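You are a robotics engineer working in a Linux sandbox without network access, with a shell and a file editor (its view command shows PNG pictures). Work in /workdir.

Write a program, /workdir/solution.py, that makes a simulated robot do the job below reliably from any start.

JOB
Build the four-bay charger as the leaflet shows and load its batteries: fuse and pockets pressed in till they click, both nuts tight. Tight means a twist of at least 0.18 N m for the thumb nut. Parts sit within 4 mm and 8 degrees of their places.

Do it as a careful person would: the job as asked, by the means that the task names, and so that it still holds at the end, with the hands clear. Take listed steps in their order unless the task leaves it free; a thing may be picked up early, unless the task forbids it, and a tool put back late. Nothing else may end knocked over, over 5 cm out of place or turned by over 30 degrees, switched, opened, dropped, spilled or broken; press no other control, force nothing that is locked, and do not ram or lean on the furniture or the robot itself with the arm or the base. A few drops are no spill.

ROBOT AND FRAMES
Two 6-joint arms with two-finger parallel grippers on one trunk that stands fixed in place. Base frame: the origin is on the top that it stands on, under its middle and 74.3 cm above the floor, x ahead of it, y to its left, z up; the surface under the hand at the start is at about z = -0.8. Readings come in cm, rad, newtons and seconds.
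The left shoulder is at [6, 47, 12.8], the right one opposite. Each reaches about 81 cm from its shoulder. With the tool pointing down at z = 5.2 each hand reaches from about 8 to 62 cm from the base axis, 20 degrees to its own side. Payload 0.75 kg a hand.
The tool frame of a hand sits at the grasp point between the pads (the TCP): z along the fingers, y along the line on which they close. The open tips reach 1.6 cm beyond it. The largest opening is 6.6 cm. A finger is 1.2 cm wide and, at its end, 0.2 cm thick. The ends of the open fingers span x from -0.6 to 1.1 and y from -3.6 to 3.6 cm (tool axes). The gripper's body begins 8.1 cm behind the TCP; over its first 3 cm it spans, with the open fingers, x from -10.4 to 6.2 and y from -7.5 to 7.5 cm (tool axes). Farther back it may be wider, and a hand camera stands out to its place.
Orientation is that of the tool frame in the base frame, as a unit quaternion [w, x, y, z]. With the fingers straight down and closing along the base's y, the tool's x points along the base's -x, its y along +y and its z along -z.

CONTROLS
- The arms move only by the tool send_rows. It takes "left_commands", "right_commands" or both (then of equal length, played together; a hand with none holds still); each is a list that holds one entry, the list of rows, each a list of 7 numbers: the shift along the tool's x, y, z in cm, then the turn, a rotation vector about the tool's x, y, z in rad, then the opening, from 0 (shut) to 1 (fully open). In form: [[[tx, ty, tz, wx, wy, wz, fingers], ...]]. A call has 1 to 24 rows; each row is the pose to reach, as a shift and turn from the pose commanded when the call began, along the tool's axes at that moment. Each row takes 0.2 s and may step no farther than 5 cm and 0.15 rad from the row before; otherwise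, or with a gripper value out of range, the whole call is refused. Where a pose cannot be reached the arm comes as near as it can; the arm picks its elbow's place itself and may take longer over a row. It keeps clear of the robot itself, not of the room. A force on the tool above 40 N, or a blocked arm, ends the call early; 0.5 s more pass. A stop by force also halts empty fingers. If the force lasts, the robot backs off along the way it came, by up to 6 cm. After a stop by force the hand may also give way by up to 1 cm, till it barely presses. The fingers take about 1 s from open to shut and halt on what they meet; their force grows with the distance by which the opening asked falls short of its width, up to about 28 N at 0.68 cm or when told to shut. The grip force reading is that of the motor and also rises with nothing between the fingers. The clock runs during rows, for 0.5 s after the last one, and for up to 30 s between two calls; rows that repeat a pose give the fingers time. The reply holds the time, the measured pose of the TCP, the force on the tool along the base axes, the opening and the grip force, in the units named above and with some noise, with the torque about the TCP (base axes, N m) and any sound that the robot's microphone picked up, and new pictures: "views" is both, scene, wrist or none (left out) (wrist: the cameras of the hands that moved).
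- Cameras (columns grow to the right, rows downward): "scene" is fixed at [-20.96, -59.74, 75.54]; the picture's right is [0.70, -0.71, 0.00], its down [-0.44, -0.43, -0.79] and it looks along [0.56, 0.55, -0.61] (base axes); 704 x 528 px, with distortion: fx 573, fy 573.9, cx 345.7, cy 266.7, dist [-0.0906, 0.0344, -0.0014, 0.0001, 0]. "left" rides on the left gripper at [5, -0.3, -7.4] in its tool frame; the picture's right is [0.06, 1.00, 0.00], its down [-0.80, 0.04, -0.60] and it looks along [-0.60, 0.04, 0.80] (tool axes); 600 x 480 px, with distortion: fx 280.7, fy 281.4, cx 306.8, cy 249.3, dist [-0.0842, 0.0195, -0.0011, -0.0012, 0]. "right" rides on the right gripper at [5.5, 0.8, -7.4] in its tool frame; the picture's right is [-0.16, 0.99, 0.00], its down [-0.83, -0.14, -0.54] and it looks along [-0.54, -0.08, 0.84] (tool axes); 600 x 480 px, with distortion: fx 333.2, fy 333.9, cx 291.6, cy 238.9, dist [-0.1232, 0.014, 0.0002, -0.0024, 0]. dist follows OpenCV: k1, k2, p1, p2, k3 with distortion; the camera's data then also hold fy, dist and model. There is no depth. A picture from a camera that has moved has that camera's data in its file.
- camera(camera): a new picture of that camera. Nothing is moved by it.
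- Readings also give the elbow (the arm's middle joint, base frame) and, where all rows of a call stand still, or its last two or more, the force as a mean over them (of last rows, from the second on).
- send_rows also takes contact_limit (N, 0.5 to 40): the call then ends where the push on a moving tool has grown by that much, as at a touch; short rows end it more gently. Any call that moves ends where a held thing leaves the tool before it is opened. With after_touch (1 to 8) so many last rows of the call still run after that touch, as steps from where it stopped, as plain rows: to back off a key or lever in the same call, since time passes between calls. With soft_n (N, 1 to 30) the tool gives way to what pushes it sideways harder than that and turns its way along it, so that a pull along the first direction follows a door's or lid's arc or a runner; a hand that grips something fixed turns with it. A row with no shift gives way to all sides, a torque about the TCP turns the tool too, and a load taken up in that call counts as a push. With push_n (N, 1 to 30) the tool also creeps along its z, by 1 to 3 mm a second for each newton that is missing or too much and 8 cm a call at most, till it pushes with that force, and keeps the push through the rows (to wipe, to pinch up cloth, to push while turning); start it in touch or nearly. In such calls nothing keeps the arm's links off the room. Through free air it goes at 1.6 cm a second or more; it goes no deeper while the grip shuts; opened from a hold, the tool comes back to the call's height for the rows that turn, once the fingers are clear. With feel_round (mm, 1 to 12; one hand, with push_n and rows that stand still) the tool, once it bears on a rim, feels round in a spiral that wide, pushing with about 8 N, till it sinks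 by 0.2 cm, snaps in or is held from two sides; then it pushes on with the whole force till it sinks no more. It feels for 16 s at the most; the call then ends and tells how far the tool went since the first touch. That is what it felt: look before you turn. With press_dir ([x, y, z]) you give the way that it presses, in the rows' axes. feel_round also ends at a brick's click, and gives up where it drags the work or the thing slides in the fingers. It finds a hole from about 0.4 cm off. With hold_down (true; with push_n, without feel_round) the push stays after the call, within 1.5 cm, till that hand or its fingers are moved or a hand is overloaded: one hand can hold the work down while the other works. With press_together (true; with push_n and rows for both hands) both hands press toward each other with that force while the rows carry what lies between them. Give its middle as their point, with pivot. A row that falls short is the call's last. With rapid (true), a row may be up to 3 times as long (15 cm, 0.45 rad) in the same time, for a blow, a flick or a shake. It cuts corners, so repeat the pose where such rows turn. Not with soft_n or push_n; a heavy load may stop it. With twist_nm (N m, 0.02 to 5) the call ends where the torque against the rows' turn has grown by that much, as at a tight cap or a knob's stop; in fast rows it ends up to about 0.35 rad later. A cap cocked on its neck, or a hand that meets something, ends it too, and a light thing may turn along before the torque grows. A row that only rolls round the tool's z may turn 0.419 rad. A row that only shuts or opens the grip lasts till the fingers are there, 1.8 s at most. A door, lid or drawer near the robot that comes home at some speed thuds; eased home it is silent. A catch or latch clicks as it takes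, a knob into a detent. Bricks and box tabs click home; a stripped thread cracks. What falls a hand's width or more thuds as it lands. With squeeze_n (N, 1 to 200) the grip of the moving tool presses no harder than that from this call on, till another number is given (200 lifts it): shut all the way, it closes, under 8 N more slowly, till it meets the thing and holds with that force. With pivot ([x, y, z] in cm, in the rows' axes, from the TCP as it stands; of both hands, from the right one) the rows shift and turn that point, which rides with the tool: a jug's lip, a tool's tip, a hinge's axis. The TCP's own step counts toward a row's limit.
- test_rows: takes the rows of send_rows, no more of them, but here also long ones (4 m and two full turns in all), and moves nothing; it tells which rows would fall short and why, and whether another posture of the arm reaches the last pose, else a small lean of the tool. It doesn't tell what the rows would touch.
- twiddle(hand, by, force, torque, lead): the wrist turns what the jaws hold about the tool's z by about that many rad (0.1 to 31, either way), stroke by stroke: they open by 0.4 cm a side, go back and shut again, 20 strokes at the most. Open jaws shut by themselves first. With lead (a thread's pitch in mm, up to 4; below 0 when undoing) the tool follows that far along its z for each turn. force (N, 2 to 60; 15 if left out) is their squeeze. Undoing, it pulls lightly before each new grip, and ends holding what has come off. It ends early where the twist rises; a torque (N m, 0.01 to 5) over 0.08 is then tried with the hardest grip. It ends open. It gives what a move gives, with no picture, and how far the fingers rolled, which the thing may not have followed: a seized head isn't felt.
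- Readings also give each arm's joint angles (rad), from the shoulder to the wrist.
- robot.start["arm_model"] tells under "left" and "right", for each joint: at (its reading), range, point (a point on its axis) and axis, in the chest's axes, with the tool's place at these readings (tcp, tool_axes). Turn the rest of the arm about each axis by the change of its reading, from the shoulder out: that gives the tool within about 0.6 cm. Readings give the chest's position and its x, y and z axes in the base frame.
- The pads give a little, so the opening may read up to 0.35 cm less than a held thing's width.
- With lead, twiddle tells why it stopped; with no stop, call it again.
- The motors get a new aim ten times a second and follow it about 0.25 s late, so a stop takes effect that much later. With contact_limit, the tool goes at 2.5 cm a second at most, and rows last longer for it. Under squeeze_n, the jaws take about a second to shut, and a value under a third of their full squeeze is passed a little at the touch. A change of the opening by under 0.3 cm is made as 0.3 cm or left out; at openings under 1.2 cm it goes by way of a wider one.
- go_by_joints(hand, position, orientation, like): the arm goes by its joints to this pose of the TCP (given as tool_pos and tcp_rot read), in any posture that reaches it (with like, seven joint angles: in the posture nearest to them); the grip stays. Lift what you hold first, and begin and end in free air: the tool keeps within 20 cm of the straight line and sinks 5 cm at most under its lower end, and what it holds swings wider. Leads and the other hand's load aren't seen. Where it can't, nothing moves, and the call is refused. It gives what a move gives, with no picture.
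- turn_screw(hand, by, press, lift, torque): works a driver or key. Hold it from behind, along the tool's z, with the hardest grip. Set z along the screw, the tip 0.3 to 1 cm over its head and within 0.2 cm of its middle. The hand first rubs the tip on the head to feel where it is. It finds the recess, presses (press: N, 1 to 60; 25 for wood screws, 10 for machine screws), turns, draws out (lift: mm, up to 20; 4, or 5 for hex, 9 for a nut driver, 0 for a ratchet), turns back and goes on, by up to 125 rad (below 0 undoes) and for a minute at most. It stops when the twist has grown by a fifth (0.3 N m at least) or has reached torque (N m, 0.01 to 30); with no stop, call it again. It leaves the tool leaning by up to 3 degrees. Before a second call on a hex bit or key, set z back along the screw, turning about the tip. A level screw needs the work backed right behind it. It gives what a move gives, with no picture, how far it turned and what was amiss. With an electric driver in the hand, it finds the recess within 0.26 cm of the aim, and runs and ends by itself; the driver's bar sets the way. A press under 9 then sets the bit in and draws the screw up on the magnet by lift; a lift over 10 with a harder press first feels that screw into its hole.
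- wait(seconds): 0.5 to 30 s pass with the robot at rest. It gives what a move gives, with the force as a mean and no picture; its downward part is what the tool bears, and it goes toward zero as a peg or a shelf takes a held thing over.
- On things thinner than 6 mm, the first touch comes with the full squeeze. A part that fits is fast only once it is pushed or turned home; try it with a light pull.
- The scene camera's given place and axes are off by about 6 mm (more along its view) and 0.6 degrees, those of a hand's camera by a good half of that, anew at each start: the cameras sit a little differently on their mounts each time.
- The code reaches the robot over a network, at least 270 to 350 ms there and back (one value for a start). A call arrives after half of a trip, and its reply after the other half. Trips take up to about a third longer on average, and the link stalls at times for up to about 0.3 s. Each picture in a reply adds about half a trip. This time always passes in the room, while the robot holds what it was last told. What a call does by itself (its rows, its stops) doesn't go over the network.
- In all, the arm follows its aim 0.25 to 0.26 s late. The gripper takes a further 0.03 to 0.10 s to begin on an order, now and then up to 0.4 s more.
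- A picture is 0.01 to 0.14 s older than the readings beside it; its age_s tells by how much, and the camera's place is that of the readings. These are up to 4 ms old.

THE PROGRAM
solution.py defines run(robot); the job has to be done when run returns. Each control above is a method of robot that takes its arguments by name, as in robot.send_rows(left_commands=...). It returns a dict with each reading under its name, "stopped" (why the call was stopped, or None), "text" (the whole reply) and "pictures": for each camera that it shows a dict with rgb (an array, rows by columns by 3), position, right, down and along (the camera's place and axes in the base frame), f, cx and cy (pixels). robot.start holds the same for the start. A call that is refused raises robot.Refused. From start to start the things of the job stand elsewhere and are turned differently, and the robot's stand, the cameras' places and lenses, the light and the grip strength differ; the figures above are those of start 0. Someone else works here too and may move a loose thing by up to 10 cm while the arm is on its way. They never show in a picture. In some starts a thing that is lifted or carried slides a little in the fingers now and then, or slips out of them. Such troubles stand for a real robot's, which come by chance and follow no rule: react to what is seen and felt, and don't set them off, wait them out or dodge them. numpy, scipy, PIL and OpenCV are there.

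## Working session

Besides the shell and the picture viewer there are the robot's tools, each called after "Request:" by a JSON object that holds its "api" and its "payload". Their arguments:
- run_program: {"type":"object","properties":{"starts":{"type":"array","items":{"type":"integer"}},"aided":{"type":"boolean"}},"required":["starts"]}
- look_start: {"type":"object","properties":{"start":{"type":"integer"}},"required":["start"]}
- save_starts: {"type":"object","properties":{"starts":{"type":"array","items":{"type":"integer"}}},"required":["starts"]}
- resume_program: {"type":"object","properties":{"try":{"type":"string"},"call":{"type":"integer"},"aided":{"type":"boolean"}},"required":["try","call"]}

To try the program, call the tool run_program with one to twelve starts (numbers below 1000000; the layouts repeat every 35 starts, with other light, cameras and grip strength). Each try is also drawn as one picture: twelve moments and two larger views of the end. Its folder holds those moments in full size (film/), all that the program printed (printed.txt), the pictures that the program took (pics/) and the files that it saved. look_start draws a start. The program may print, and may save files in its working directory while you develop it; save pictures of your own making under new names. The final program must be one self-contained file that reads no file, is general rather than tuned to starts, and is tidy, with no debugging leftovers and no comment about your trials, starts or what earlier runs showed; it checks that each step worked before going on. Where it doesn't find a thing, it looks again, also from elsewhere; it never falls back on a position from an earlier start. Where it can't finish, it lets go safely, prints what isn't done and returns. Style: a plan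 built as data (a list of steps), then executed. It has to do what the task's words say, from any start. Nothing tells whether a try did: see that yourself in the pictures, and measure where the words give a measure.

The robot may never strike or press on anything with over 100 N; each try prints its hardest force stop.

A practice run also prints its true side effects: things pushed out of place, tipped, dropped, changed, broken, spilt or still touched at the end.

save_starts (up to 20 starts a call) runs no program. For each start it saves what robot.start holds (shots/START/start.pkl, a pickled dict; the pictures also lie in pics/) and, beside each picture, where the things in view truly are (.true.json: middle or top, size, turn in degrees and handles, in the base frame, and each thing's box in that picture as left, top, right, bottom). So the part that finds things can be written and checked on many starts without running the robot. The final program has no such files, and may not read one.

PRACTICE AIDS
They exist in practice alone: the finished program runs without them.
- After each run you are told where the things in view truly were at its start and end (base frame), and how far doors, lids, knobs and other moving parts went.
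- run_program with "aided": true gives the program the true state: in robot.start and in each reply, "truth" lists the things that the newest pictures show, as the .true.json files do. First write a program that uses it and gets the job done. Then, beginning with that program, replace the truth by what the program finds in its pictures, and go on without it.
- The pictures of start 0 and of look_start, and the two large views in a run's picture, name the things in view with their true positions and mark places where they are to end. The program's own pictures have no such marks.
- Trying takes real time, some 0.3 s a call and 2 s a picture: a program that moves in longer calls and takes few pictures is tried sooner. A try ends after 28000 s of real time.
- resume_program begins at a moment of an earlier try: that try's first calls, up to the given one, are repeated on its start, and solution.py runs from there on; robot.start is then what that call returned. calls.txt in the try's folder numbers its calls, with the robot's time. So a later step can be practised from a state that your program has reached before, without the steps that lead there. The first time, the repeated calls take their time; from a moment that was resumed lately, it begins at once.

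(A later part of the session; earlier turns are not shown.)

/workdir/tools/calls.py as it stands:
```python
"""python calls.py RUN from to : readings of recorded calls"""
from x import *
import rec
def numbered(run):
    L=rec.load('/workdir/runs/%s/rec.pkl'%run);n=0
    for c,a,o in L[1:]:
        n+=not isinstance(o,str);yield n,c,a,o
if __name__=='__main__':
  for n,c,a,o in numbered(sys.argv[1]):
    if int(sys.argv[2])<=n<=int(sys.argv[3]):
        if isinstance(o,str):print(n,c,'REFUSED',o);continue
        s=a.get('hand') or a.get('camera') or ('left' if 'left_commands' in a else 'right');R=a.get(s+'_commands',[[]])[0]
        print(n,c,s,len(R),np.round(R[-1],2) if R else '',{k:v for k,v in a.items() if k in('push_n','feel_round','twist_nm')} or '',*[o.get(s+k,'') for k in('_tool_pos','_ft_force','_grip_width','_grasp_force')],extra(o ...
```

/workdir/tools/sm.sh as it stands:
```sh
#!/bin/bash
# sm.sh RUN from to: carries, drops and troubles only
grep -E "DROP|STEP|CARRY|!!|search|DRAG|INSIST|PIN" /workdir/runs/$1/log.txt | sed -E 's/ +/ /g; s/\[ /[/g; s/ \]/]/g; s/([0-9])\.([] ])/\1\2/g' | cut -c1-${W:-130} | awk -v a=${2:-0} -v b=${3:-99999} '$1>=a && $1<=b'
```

Request:
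{"api": "run_program", "payload": {"starts": [90,91,93,94,95,96,97,98], "aided": true}}

```text
start 90: the program ran to its end; ended at 2934 s after 1419 calls; force stops 0; side effects: none; picture: runs/063_start90/film.png
truly, at the start (base frame, cm): charger chassis middle [13.6, 5.0, 3.1], turned -86.0 degrees; power supply middle [30.1, 12.4, 1.2], turned 61.0 degrees; circuit card middle [40.3, 15.4, 2.1], turned 117.0 degrees; circuit card middle [41.9, 12.3, 2.1], turned 117.0 degrees; circuit card middle [43.1, 10.3, 2.1], turned 116.0 degrees; circuit card middle [44.8, 7.3, 2.1], turned 117.0 degrees; cooling fan middle [35.1, -7.1, 1.5], turned 67.0 degrees; capacitor middle [20.4, -8.6, 1.3], turned -67.0 degrees; charger cover middle [38.4, 30.5, 3.3], turned -83.0 degrees; training pack middle [23.1, -30.1, 3.7], turned 100.0 degrees; training pack middle [27.5, -29.3, 3.7], turned 100.0 degrees; training pack middle [31.8, -28.6, 3.7], turned 100.0 degrees; training pack middle [36.1, -27.8, 3.7], turned 100.0 degrees; fuse middle [26.4, 0.6, 0.0], turned 107.0 degrees; thumb nut middle [44.0, -22.5, 0.4], turned -8.0 degrees; thumb nut middle [42.1, -5.3, 0.4], turned -30.0 degrees
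truly, at the end (base frame, cm): charger chassis middle [13.6, 5.1, 3.1], turned -86.0 degrees; charger cover middle [13.6, 5.1, 4.0], turned 94.0 degrees; training pack middle [17.9, 9.3, 9.3], turned -86.0 degrees; training pack middle [9.0, 8.8, 9.3], turned -86.0 degrees; training pack middle [18.4, 1.5, 9.3], turned -86.0 degrees; training pack middle [9.5, 1.0, 9.3], turned -87.0 degrees; thumb nut middle [13.0, 13.5, 6.2], turned -3.0 degrees; thumb nut middle [14.1, -3.2, 6.2], turned -82.0 degrees; battery pocket middle [9.4, 0.9, 6.3], turned -86.0 degrees; battery pocket middle [8.9, 8.7, 6.3], turned 94.0 degrees; battery pocket middle [17.9, 9.3, 6.3], turned 93.0 degrees; battery pocket middle [18.3, 1.5, 6.3], turned -86.0 degrees; cross hub middle [33.4, -44.4, 0.5], turned -129.0 degrees; loading coil middle [41.4, -41.0, 2.0], turned 57.0 degrees; knurled collar middle [40.0, -47.5, 0.3], turned 67.0 degrees; insulator middle [47.4, -47.3, 0.5], turned -29.0 degrees
110 The card: it slipped in the fingers.
499 The fan: it slipped in the fingers.
1230 The pocket: the left arm does not get there.
DONE
cpu 346

start 91: the program ran to its end; ended at 2562 s after 1306 calls; force stops 0; side effects: none; picture: runs/063_start91/film.png
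truly, at the start (base frame, cm): charger chassis middle [31.7, -11.9, 3.5], turned -96.0 degrees; power supply middle [15.9, -3.0, 1.6], turned 65.0 degrees; circuit card middle [48.8, -1.9, 2.4], turned 88.0 degrees; circuit card middle [49.3, -4.0, 2.4], turned 84.0 degrees; circuit card middle [48.6, -8.7, 2.4], turned 88.0 degrees; circuit card middle [48.5, -10.8, 2.4], turned -93.0 degrees; cooling fan middle [28.4, 7.3, 1.9], turned 136.0 degrees; capacitor middle [44.2, -20.8, 1.6], turned 61.0 degrees; charger cover middle [46.5, 15.4, 3.6], turned -95.0 degrees; training pack middle [18.7, -43.8, 4.0], turned 100.0 degrees; training pack middle [22.9, -43.0, 4.0], turned 100.0 degrees; training pack middle [27.2, -42.3, 4.0], turned 100.0 degrees; training pack middle [31.5, -41.6, 4.0], turned 100.0 degrees; fuse middle [10.9, -12.1, 0.4], turned -67.0 degrees; thumb nut middle [32.6, 6.9, 0.7], turned 179.0 degrees; thumb nut middle [46.8, -26.9, 0.7], turned -138.0 degrees
truly, at the end (base frame, cm): charger chassis middle [31.4, -12.0, 3.5], turned -95.0 degrees; charger cover middle [31.5, -12.1, 4.4], turned -95.0 degrees; training pack middle [26.8, -15.5, 9.5], turned -95.0 degrees; training pack middle [35.4, -16.4, 9.5], turned -95.0 degrees; training pack middle [27.5, -7.8, 9.5], turned -95.0 degrees; training pack middle [36.2, -8.5, 9.5], turned -95.0 degrees; thumb nut middle [30.6, -20.2, 6.5], turned -9.0 degrees; thumb nut middle [32.1, -3.7, 6.5], turned 123.0 degrees; battery pocket middle [35.5, -16.3, 6.6], turned -95.0 degrees; battery pocket middle [26.7, -15.5, 6.6], turned 84.0 degrees; battery pocket middle [27.4, -7.8, 6.6], turned 85.0 degrees; battery pocket middle [36.2, -8.6, 6.6], turned 85.0 degrees; battery holder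 middle [25.0, -42.7, 1.0], turned 10.0 degrees; knurled collar middle [31.2, -54.5, 0.7], turned 41.0 degrees; fuse holder middle [32.6, -30.7, 0.8], turned -120.0 degrees; loading coil middle [41.4, -59.5, 2.5], turned 116.0 degrees
291 The fan: it slipped in the fingers.
308 The fan: no grip brings it to its seat.
1088 The pocket: it slipped in the fingers.
1212 The pack: it slipped in the fingers.
DONE
cpu 274

start 93: the program ran to its end; ended at 2752 s after 1367 calls; force stops 0; side effects: none; picture: runs/063_start93/film.png
truly, at the start (base frame, cm): charger chassis middle [28.8, -8.1, 3.6], turned -82.0 degrees; power supply middle [11.0, -5.6, 1.6], turned 105.0 degrees; circuit card middle [41.2, -2.0, 2.5], turned 98.0 degrees; circuit card middle [41.0, -4.1, 2.5], turned 102.0 degrees; circuit card middle [41.7, -7.7, 2.5], turned 102.0 degrees; circuit card middle [42.4, -11.2, 2.5], turned 103.0 degrees; cooling fan middle [10.5, -27.7, 1.9], turned -164.0 degrees; capacitor middle [36.9, -24.7, 1.7], turned 12.0 degrees; charger cover middle [49.2, 25.4, 3.8], turned 4.0 degrees; training pack middle [27.7, -40.5, 4.2], turned 101.0 degrees; training pack middle [32.2, -39.5, 4.2], turned 101.0 degrees; training pack middle [36.7, -38.6, 4.2], turned 101.0 degrees; training pack middle [41.2, -37.7, 4.2], turned 101.0 degrees; fuse middle [27.2, -50.2, 0.4], turned 56.0 degrees; thumb nut middle [44.6, -28.3, 0.7], turned -95.0 degrees; thumb nut middle [11.0, -20.3, 0.7], turned 172.0 degrees
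truly, at the end (base frame, cm): charger chassis middle [28.7, -8.2, 3.6], turned -82.0 degrees; charger cover middle [28.8, -8.1, 4.6], turned 98.0 degrees; training pack middle [23.5, -4.7, 10.0], turned -82.0 degrees; training pack middle [32.9, -3.4, 10.0], turned -82.0 degrees; training pack middle [34.0, -11.5, 10.0], turned -83.0 degrees; training pack middle [24.7, -12.8, 10.0], turned -82.0 degrees; thumb nut middle [29.9, -16.9, 6.8], turned -93.0 degrees; thumb nut middle [27.6, 0.6, 6.8], turned -128.0 degrees; battery pocket middle [23.6, -4.7, 6.9], turned 98.0 degrees; battery pocket middle [32.9, -3.4, 6.9], turned -83.0 degrees; battery pocket middle [34.0, -11.5, 6.9], turned 98.0 degrees; battery pocket middle [24.7, -12.8, 6.9], turned 98.0 degrees; battery holder middle [34.5, -39.1, 1.0], turned 11.0 degrees; loading coil middle [46.2, -53.4, 2.5], turned 147.0 degrees; fuse holder middle [33.4, -30.8, 0.8], turned -79.0 degrees; knurled collar middle [37.2, -58.5, 0.7], turned 144.0 degrees
178 The card: it slipped in the fingers.
381 The fan: it slipped in the fingers.
416 The fan: it is not where it was.
560 The fuse: it slipped in the fingers.
660 The cover: it is not where it was.
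DONE
cpu 341

start 94: the program ran to its end; ended at 2473 s after 1248 calls; force stops 0; side effects: none; picture: runs/063_start94/film.png
truly, at the start (base frame, cm): charger chassis middle [32.3, -9.1, 3.6], turned -102.0 degrees; power supply middle [26.6, 10.9, 1.6], turned -137.0 degrees; circuit card middle [47.1, -1.9, 2.5], turned 82.0 degrees; circuit card middle [46.7, -7.2, 2.5], turned 76.0 degrees; circuit card middle [46.1, -9.3, 2.5], turned 81.0 degrees; circuit card middle [45.6, -13.0, 2.5], turned -98.0 degrees; cooling fan middle [28.3, -22.7, 1.9], turned -83.0 degrees; capacitor middle [42.9, -16.7, 1.6], turned -132.0 degrees; charger cover middle [43.7, 29.4, 3.8], turned -102.0 degrees; training pack middle [27.1, -36.4, 4.3], turned 97.0 degrees; training pack middle [31.8, -35.8, 4.3], turned 97.0 degrees; training pack middle [36.5, -35.2, 4.3], turned 97.0 degrees; training pack middle [41.2, -34.6, 4.3], turned -85.0 degrees; fuse middle [18.0, -7.1, 0.3], turned -110.0 degrees; thumb nut middle [21.2, -33.3, 0.6], turned -36.0 degrees; thumb nut middle [46.8, -36.2, 0.6], turned -75.0 degrees
truly, at the end (base frame, cm): charger chassis middle [32.2, -9.2, 3.6], turned -102.0 degrees; charger cover middle [32.1, -9.2, 4.6], turned 78.0 degrees; training pack middle [37.7, -6.0, 10.3], turned -103.0 degrees; training pack middle [28.2, -4.0, 10.3], turned -102.0 degrees; training pack middle [36.0, -14.3, 10.3], turned -102.0 degrees; training pack middle [26.5, -12.3, 10.3], turned -103.0 degrees; thumb nut middle [34.1, -0.3, 6.9], turned -116.0 degrees; thumb nut middle [30.3, -18.1, 6.9], turned -8.0 degrees; battery pocket middle [37.8, -6.1, 7.1], turned 78.0 degrees; battery pocket middle [26.5, -12.3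, 7.1], turned -102.0 degrees; battery pocket middle [28.3, -4.0, 7.1], turned 78.0 degrees; battery pocket middle [36.0, -14.4, 7.1], turned -102.0 degrees; knurled collar middle [34.1, -52.3, 0.5], turned 51.0 degrees; battery holder middle [34.1, -35.5, 1.0], turned 7.0 degrees; cross hub middle [19.6, -53.9, 0.7], turned -35.0 degrees; loading coil middle [46.4, -57.1, 2.3], turned 102.0 degrees
372 The fuse: it slipped in the fingers.
391 The fuse: it is not where it was.
649 The nut: it slipped in the fingers.
940 The pocket: it slipped in the fingers.
DONE
cpu 286

start 95: the program ran to its end; ended at 2569 s after 1279 calls; force stops 0; side effects: none; picture: runs/063_start95/film.png
truly, at the start (base frame, cm): charger chassis middle [31.2, -4.7, 3.6], turned -88.0 degrees; power supply middle [27.7, -39.9, 1.6], turned -11.0 degrees; circuit card middle [44.5, 3.4, 2.5], turned 97.0 degrees; circuit card middle [44.9, -0.3, 2.5], turned 97.0 degrees; circuit card middle [45.2, -2.4, 2.5], turned 92.0 degrees; circuit card middle [46.5, -6.3, 2.5], turned 95.0 degrees; cooling fan middle [30.9, -46.4, 1.9], turned 177.0 degrees; capacitor middle [31.7, -19.9, 1.6], turned -95.0 degrees; charger cover middle [41.9, 35.4, 3.8], turned 12.0 degrees; training pack middle [40.4, -35.6, 4.3], turned 91.0 degrees; training pack middle [45.2, -35.5, 4.3], turned 91.0 degrees; training pack middle [50.0, -35.4, 4.3], turned 91.0 degrees; training pack middle [54.7, -35.2, 4.3], turned 91.0 degrees; fuse middle [39.0, -45.1, 0.3], turned 107.0 degrees; thumb nut middle [21.0, -27.8, 0.6], turned 74.0 degrees; thumb nut middle [28.1, -28.6, 0.6], turned -134.0 degrees
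truly, at the end (base frame, cm): charger chassis middle [31.0, -4.7, 3.6], turned -88.0 degrees; charger cover middle [31.0, -4.8, 4.6], turned -88.0 degrees; training pack middle [35.7, -0.3, 10.3], turned -88.0 degrees; training pack middle [26.1, -0.7, 10.3], turned -88.0 degrees; training pack middle [36.1, -8.9, 10.3], turned -89.0 degrees; training pack middle [26.3, -9.2, 10.3], turned -88.0 degrees; thumb nut middle [31.3, -13.8, 6.9], turned 107.0 degrees; thumb nut middle [30.7, 4.4, 6.9], turned 21.0 degrees; battery pocket middle [35.8, -0.4, 7.1], turned 92.0 degrees; battery pocket middle [26.0, -0.8, 7.1], turned 92.0 degrees; battery pocket middle [36.1, -8.9, 7.1], turned 93.0 degrees; battery pocket middle [26.3, -9.2, 7.1], turned 92.0 degrees; knurled collar middle [42.5, -51.8, 0.5], turned 66.0 degrees; loading coil middle [49.0, -49.9, 2.2], turned 103.0 degrees; cross hub middle [25.0, -58.2, 0.7], turned -70.0 degrees; battery holder middle [47.5, -35.4, 1.0], turned 1.0 degrees
110 The card: it slipped in the fingers.
914 The pocket: it slipped in the fingers.
DONE
cpu 245

start 96: the program ran to its end; ended at 6196 s after 2652 calls; force stops 3, the hardest at 49 N; side effects: none; picture: runs/063_start96/film.png
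truly, at the start (base frame, cm): charger chassis middle [18.1, 2.1, 2.7], turned 101.0 degrees; power supply middle [0.2, -23.6, 0.8], turned -71.0 degrees; circuit card middle [33.5, -4.7, 1.6], turned 78.0 degrees; circuit card middle [32.7, -8.0, 1.6], turned 76.0 degrees; circuit card middle [32.0, -11.3, 1.6], turned 78.0 degrees; circuit card middle [31.2, -14.7, 1.6], turned 78.0 degrees; cooling fan middle [19.1, -11.2, 1.1], turned 95.0 degrees; capacitor middle [16.5, -20.1, 0.8], turned -120.0 degrees; charger cover middle [35.2, 24.7, 2.8], turned -85.0 degrees; training pack middle [24.7, -34.6, 3.2], turned 98.0 degrees; training pack middle [29.0, -33.9, 3.2], turned 98.0 degrees; training pack middle [33.3, -33.3, 3.2], turned 98.0 degrees; training pack middle [37.6, -32.7, 3.2], turned 98.0 degrees; fuse middle [44.2, -30.4, -0.4], turned -13.0 degrees; thumb nut middle [29.3, 5.0, -0.1], turned 20.0 degrees; thumb nut middle [40.7, -21.5, -0.1], turned -56.0 degrees
truly, at the end (base frame, cm): charger chassis middle [17.9, 2.0, 2.7], turned 101.0 degrees; charger cover middle [18.0, 2.0, 3.6], turned 101.0 degrees; training pack middle [13.0, 5.0, 8.7], turned 101.0 degrees; training pack middle [14.4, -2.6, 8.7], turned 100.0 degrees; training pack middle [23.1, -1.0, 8.7], turned 101.0 degrees; training pack middle [21.7, 6.5, 8.7], turned 101.0 degrees; fuse middle [34.2, -22.8, 1.3], turned 97.0 degrees; thumb nut middle [16.4, 10.2, 5.7], turned 69.0 degrees; thumb nut middle [19.4, -6.2, 5.7], turned -120.0 degrees; battery pocket middle [14.3, -2.7, 5.8], turned 100.0 degrees; battery pocket middle [12.9, 5.0, 5.8], turned 101.0 degrees; battery pocket middle [21.6, 6.6, 5.8], turned -80.0 degrees; battery pocket middle [23.1, -1.0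, 5.8], turned 101.0 degrees; loading coil middle [33.9, -54.9, 1.8], turned 133.0 degrees; knurled collar middle [28.7, -47.3, -0.1], turned 59.0 degrees; battery holder middle [31.2, -33.6, 0.2], turned 8.0 degrees
182 The card: it slipped in the fingers.
366 The fan: it slipped in the fingers.
490 The fuse: it slipped in the fingers.
520 One view is left out: the left arm was held up on its way (stopped in row 7 (left hand): the force on the tool passed its limit at 49 N (the readings are from after the stop); the commanded pose is now the measured one).
594 The fuse: it is not to be found.
720 The fuse: no grip brings it to its seat.
721 The fuse: it cannot be dragged into the open.
721 The fuse: no grip brings it to its seat.
830 The fuse: it is not where it was.
871 One view is left out: the left arm was held up on its way (stopped in row 10 (left hand): the arm was blocked (hand on something outside); the commanded pose is now the measured one).
941 The fuse: it is not to be found.
1044 The fuse: the left arm finds no clear way.
1044 The fuse: the fuse could not be fitted.
1046 The fuse: the left arm finds no clear way.
REVIEW at step 7 the fuse could not be fitted
1136 The fuse: it is not to be found.
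1737 One view is left out: the left arm was held up on its way (stopped in row 14 (left hand): the force on the tool passed its limit at 40 N (the readings are from after the stop); the commanded pose is now the measured one).
1748 One view is left out: the right arm was held up on its way (stopped in row 5 (right hand): the force on the tool passed its limit at 48 N (the readings are from after the stop); the commanded pose is now the measured one).
1804 The fuse: it is not where it was.
1913 The fuse: it is not to be found.
GAVE UP at step 7 the fuse could not be fitted
DONE
cpu 1153

start 97: the program ran to its end; ended at 3977 s after 1848 calls; force stops 0; side effects: none; picture: runs/063_start97/film.png
truly, at the start (base frame, cm): charger chassis middle [24.2, -11.3, 3.3], turned 77.0 degrees; power supply middle [52.2, -36.4, 1.3], turned 107.0 degrees; circuit card middle [41.0, 0.1, 2.2], turned 75.0 degrees; circuit card middle [39.6, -4.8, 2.2], turned 79.0 degrees; circuit card middle [38.1, -8.2, 2.2], turned 75.0 degrees; circuit card middle [38.1, -10.7, 2.2], turned 75.0 degrees; cooling fan middle [14.5, -30.3, 1.6], turned -85.0 degrees; capacitor middle [19.2, -25.4, 1.3], turned 81.0 degrees; charger cover middle [44.7, 23.4, 3.5], turned -82.0 degrees; training pack middle [26.5, -35.7, 4.0], turned 74.0 degrees; training pack middle [31.1, -37.1, 4.0], turned 74.0 degrees; training pack middle [35.7, -38.4, 4.0], turned 74.0 degrees; training pack middle [40.2, -39.8, 4.0], turned 74.0 degrees; fuse middle [29.2, -46.3, 0.0], turned -149.0 degrees; thumb nut middle [37.2, 8.3, 0.3], turned -81.0 degrees; thumb nut middle [47.9, -12.6, 0.3], turned -153.0 degrees
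truly, at the end (base frame, cm): charger chassis middle [24.0, -11.2, 3.3], turned 78.0 degrees; charger cover middle [24.1, -11.4, 4.3], turned -102.0 degrees; training pack middle [28.0, -16.5, 10.0], turned 77.0 degrees; training pack middle [18.4, -14.4, 10.0], turned 77.0 degrees; training pack middle [20.2, -6.1, 10.0], turned 77.0 degrees; training pack middle [29.8, -8.2, 10.0], turned 77.0 degrees; thumb nut middle [25.9, -2.3, 6.6], turned 2.0 degrees; battery pocket middle [20.2, -6.2, 6.8], turned 78.0 degrees; battery pocket middle [27.9, -16.6, 6.8], turned -102.0 degrees; battery pocket middle [29.7, -8.2, 6.8], turned 78.0 degrees; battery pocket middle [18.4, -14.5, 6.8], turned 78.0 degrees; loading coil middle [38.4, -50.7, 2.1], turned 47.0 degrees; battery holder middle [33.4, -37.8, 0.6], turned -16.0 degrees; knurled collar middle [29.7, -52.1, 0.2], turned 66.0 degrees; cross hub middle [21.7, -58.6, 0.5], turned -78.0 degrees; insulator middle [39.6, -62.2, 0.4], turned -59.0 degrees
152 The card: it slipped in the fingers.
282 The card: the fingers did not get hold of it.
411 The card: it is not where it was.
555 The power supply: it slipped in the fingers.
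671 The fan: it slipped in the fingers.
798 The fan: it is not where it was.
1506 The pocket: it slipped in the fingers.
DONE
cpu 647

start 98: the program ran to its end; ended at 2992 s after 1433 calls; force stops 0; side effects: none; picture: runs/063_start98/film.png
truly, at the start (base frame, cm): charger chassis middle [29.6, -3.0, 3.1], turned -90.0 degrees; power supply middle [28.9, 19.5, 0.9], turned 64.0 degrees; circuit card middle [43.4, -2.4, 1.9], turned 96.0 degrees; circuit card middle [44.0, -4.6, 1.9], turned 96.0 degrees; circuit card middle [44.4, -8.4, 1.9], turned 94.0 degrees; circuit card middle [44.7, -12.2, 1.9], turned 96.0 degrees; cooling fan middle [23.7, -36.7, 1.3], turned -163.0 degrees; capacitor middle [39.2, -48.2, 1.0], turned 68.0 degrees; charger cover middle [47.6, 36.1, 3.2], turned -48.0 degrees; training pack middle [32.7, -34.7, 3.7], turned 77.0 degrees; training pack middle [37.5, -35.7, 3.7], turned 77.0 degrees; training pack middle [42.3, -36.8, 3.7], turned 77.0 degrees; training pack middle [47.0, -37.9, 3.7], turned 77.0 degrees; fuse middle [34.0, -49.0, -0.4], turned -116.0 degrees; battery pocket middle [8.3, 6.7, 0.4], turned 114.0 degrees; battery pocket middle [7.2, -20.1, 0.4], turned -11.0 degrees
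truly, at the end (base frame, cm): charger chassis middle [29.4, -3.0, 3.1], turned -90.0 degrees; charger cover middle [29.3, -3.1, 4.1], turned -90.0 degrees; training pack middle [34.4, 1.2, 9.9], turned -89.0 degrees; training pack middle [24.4, 1.3, 9.9], turned -89.0 degrees; training pack middle [34.2, -7.4, 9.9], turned -89.0 degrees; training pack middle [24.4, -7.4, 9.9], turned -90.0 degrees; thumb nut middle [29.3, 6.3, 6.4], turned 142.0 degrees; thumb nut middle [29.4, -12.3, 6.4], turned -35.0 degrees; battery pocket middle [24.4, -7.5, 6.6], turned 90.0 degrees; battery pocket middle [34.3, 1.3, 6.6], turned -90.0 degrees; battery pocket middle [34.3, -7.4, 6.6], turned -90.0 degrees; battery pocket middle [24.3, 1.2, 6.6], turned 90.0 degrees; battery holder middle [39.9, -36.3, 0.3], turned -13.0 degrees; loading coil middle [46.5, -52.2, 1.6], turned 95.0 degrees; cross hub middle [27.4, -57.5, 0.0], turned -36.0 degrees; knurled collar middle [35.6, -58.2, -0.2], turned 105.0 degrees
115 The card: it slipped in the fingers.
859 The pocket: it is not to be seen in the fingers.
1201 The pack: it slipped in the fingers.
1235 The pack: it is the wrong way round.
1238 The pack: no grip brings it to its seat.
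DONE
cpu 395
```

```bash
cd /workdir/tools; W=200 ./sm.sh 063_start96 430 1950 | head -80; ls ../runs/063_start96 | grep -v '^o_' | head -40; python3 t_end.py 063_start90 063_start91 063_start93 063_start94 063_start95 063_start97 063_start98
```

```text
 455 STEP 7
 455 CARRY fuse right via [37 4] from [45 -31] tilt 1 0 w2.74 cost 22.3
 455 CARRY fuse right via [44 -28] from [45 -31] tilt 1 0 w2.74 cost 9.1
 476 CARRY fuse right final from [44 -28] tilt 45 44 w2.74 cost 6.4
 487 DROP fuse [34 -23 5]
 490 !! The fuse: it slipped in the fingers.
 520 !! One view is left out: the left arm was held up on its way (stopped in row 7 (left hand): the force on the tool passed its limit at 49 N (the readings are from after the stop); the commanded po
 594 search 0.27 [28 -47 -1] [-1 -0 -0] | 0.26 [28 -47 -1] [-1 0 0] 
 594 !! The fuse: it is not to be found.
 702 search 0.32 [6 65 0] [-0 -0 1] | 0.32 [6 65 0] [-0 -0 1] 
 702 !! The fuse: it is not to be found.
 720 search 0.48 [18 -7 -1] [1 0 0] | 0.08 [46 -12 -1] [-1 0 0] 
 720 !! The fuse: no grip brings it to its seat.
 721 !! The fuse: no grip brings it to its seat.
 721 DRAG
 721 !! The fuse: it cannot be dragged into the open.
 721 !! The fuse: no grip brings it to its seat.
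 721 !! The fuse: no grip brings it to its seat.
 721 !! The fuse: no grip brings it to its seat.
 827 search 0.33 [19 -58 3] [0 1 0] | 0.32 [17 -58 3] [0 -1 0] 
 828 CARRY fuse right via [20 -27] from [18 -60] tilt 8 7 w3.19 cost 10.5
 830 !! The fuse: it is not where it was.
 871 !! One view is left out: the left arm was held up on its way (stopped in row 10 (left hand): the arm was blocked (hand on something outside); the commanded pose is now the measured one).
 941 search 0.27 [28 -47 -1] [-1 -0 0] | 0.27 [17 -59 3] [-0 1 0] 
 941 !! The fuse: it is not to be found.
1044 search 0.34 [6 65 -0] [0 -0 1] | 0.34 [6 65 1] [0 0 -1] 
1044 DRAG
1044 !! The fuse: the left arm finds no clear way.
1044 !! The fuse: the fuse could not be fitted.
1046 CARRY fuse left final from [6 65] tilt 1 0 w0.79 cost 3.2
1046 !! The fuse: the left arm finds no clear way.
1047 CARRY fuse left final from [6 65] tilt 7 8 w0.79 cost 3.4
1047 !! The fuse: the left arm finds no clear way.
1047 CARRY fuse left final from [6 65] tilt 9 8 w2.74 cost 3.4
1047 !! The fuse: the left arm finds no clear way.
1048 CARRY fuse left final from [6 65] tilt 16 15 w0.79 cost 3.6
1048 !! The fuse: the left arm finds no clear way.
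1048 DRAG
1048 !! The fuse: the left arm finds no clear way.
1048 CARRY fuse left final from [6 65] tilt 9 8 w2.74 cost 3.3
1048 !! The fuse: the left arm finds no clear way.
1049 CARRY fuse left final from [6 65] tilt 16 15 w0.79 cost 3.5
1049 !! The fuse: the left arm finds no clear way.
1049 CARRY fuse left final from [6 65] tilt 9 8 w2.74 cost 3.3
1049 !! The fuse: the left arm finds no clear way.
1050 CARRY fuse left final from [6 65] tilt 16 15 w0.79 cost 3.5
1050 !! The fuse: the left arm finds no clear way.
1050 DRAG
1050 !! The fuse: the left arm finds no clear way.
1050 CARRY fuse left final from [6 65] tilt 9 8 w2.74 cost 3.3
1050 !! The fuse: the left arm finds no clear way.
1136 search 
1136 search 
1136 search 0.27 [28 -48 -1] [-1 0 0] | 0.26 [28 -48 -1] [-1 -0 0] 
1136 !! REVIEWED [('pocket', array([-0.5, -2.7, 1.5, -1.6, 0.3, 0.7])), ('fuse', 'lost')]
1136 !! The fuse: it is not to be found.
1229 search 0.30 [28 -47 -0] [-1 0 0] | 0.28 [28 -48 -0] [-1 -0 0] 
1229 !! The fuse: it is not to be found.
1323 search 0.29 [28 -48 -0] [-1 0 0] | 0.26 [28 -47 -1] [-1 -0 -0] 
1323 !! The fuse: it is not to be found.
1408 search 0.28 [28 -48 -1] [-1 0 0] | 0.26 [28 -48 -1] [-1 0 -0] 
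1408 !! The fuse: it is not to be found.
1500 search 0.28 [28 -47 -0] [-1 0 0] | 0.27 [28 -47 -1] [-1 -0 0] 
1500 !! The fuse: it is not to be found.
1597 search 0.25 [17 -58 2] [0 -0 -1] | 0.24 [28 -47 -1] [-1 -0 0] 
1597 !! The fuse: it is not to be found.
1686 search 0.32 [17 -59 2] [0 -1 -0.2] | 0.25 [28 -48 -1] [-1 0 0] 
1686 DRAG
1737 !! One view is left out: the left arm was held up on its way (stopped in row 14 (left hand): the force on the tool passed its limit at 40 N (the readings are from after the stop); the commanded p
1748 !! One view is left out: the right arm was held up on its way (stopped in row 5 (right hand): the force on the tool passed its limit at 48 N (the readings are from after the stop); the commanded 
1802 search 0.42 [19 -59 2] [-0 -1 0] | 0.27 [18 -58 4] [0 -1 -0] 
1802 CARRY fuse right via [24 -17] from [17 -60] tilt 8 8 w3.20 cost 11.7
1804 !! The fuse: it is not where it was.
1913 search 0.29 [28 -48 -1] [-1 0 0] | 0.28 [28 -48 -1] [-1 -0 0] 
1913 !! The fuse: it is not to be found.
1913 STEP 8
1913 CARRY cover left final from [34 25] tilt 0 0 w1.16 cost 3.2
1941 STEP 9
1941 CARRY nut right final from [40 -21] tilt 1 0 w2.20 cost 3.7
calls.txt
ck_0_101.pkl
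ck_10_2092.pkl
ck_11_2237.pkl
ck_12_2309.pkl
ck_13_2368.pkl
ck_14_2445.pkl
ck_15_2527.pkl
ck_16_2555.pkl
ck_17_2589.pkl
ck_18_2616.pkl
ck_19_2646.pkl
ck_1_135.pkl
ck_2_168.pkl
ck_3_229.pkl
ck_4_281.pkl
ck_5_315.pkl
ck_6_347.pkl
ck_7_455.pkl
ck_8_1913.pkl
ck_9_1941.pkl
ck_hunt_1011.pkl
ck_hunt_1027.pkl
ck_hunt_1044.pkl
ck_hunt_1136.pkl
ck_hunt_1197.pkl
ck_hunt_1211.pkl
ck_hunt_1229.pkl
ck_hunt_1286.pkl
ck_hunt_1302.pkl
ck_hunt_1323.pkl
ck_hunt_1377.pkl
ck_hunt_1393.pkl
ck_hunt_1408.pkl
ck_hunt_1468.pkl
ck_hunt_1484.pkl
ck_hunt_1500.pkl
ck_hunt_1564.pkl
ck_hunt_1580.pkl
ck_hunt_1597.pkl
063_start90 689 1146:1,-1,0,0 1419:1,-1,0,0 1419:1,-1,0,0 1419:1,-1,0,0 1419:0,-1,0,0 1419:1,-1,0,0 1206:1,-1,0,180 1419:0,-1,0,0
063_start91 462 1306:1,-1,0,0 1306:1,-1,0,0 1306:1,-1,0,0 1075:1,-1,0,0 1306:1,-1,0,0 1306:0,-1,0,0 1306:1,-1,0,0 1306:0,-1,1,0
063_start93 656 1367:1,-1,0,0 1367:1,-1,-1,0 1367:1,-1,0,0 1367:1,-1,0,0 1367:0,-1,0,0 1083:1,-1,0,0 1367:1,-1,0,90 1367:0,-1,-1,0
063_start94 479 1248:1,-1,-1,0 1248:0,-1,-1,0 1248:1,-1,0,0 1248:1,-1,0,0 1248:1,-1,0,0 1248:1,-1,0,0 1248:1,-1,0,0 1248:0,-1,0,0
063_start95 452 1279:1,-1,0,0 1279:1,-1,0,0 1279:1,-1,0,0 1279:0,-1,1,0 1279:1,-1,0,0 1279:0,-1,0,0 1279:0,-1,0,0 1279:0,-1,1,0
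063_start97 1059 1848:1,-1,0,0 1848:1,-1,0,0 1848:2,-1,0,0 1848:0,-1,0,0 1848:1,-1,0,0 1848:1,-1,0,0 1848:0,-1,0,0 1848:0,-1,-1,0
063_start98 516 1433:1,-1,0,0 1433:1,-1,0,0 1177:0,-1,0,0 1177:0,-1,0,0 1433:1,-1,0,0 1433:1,-1,0,0 1433:1,-1,0,0 1433:0,-1,0,0
```

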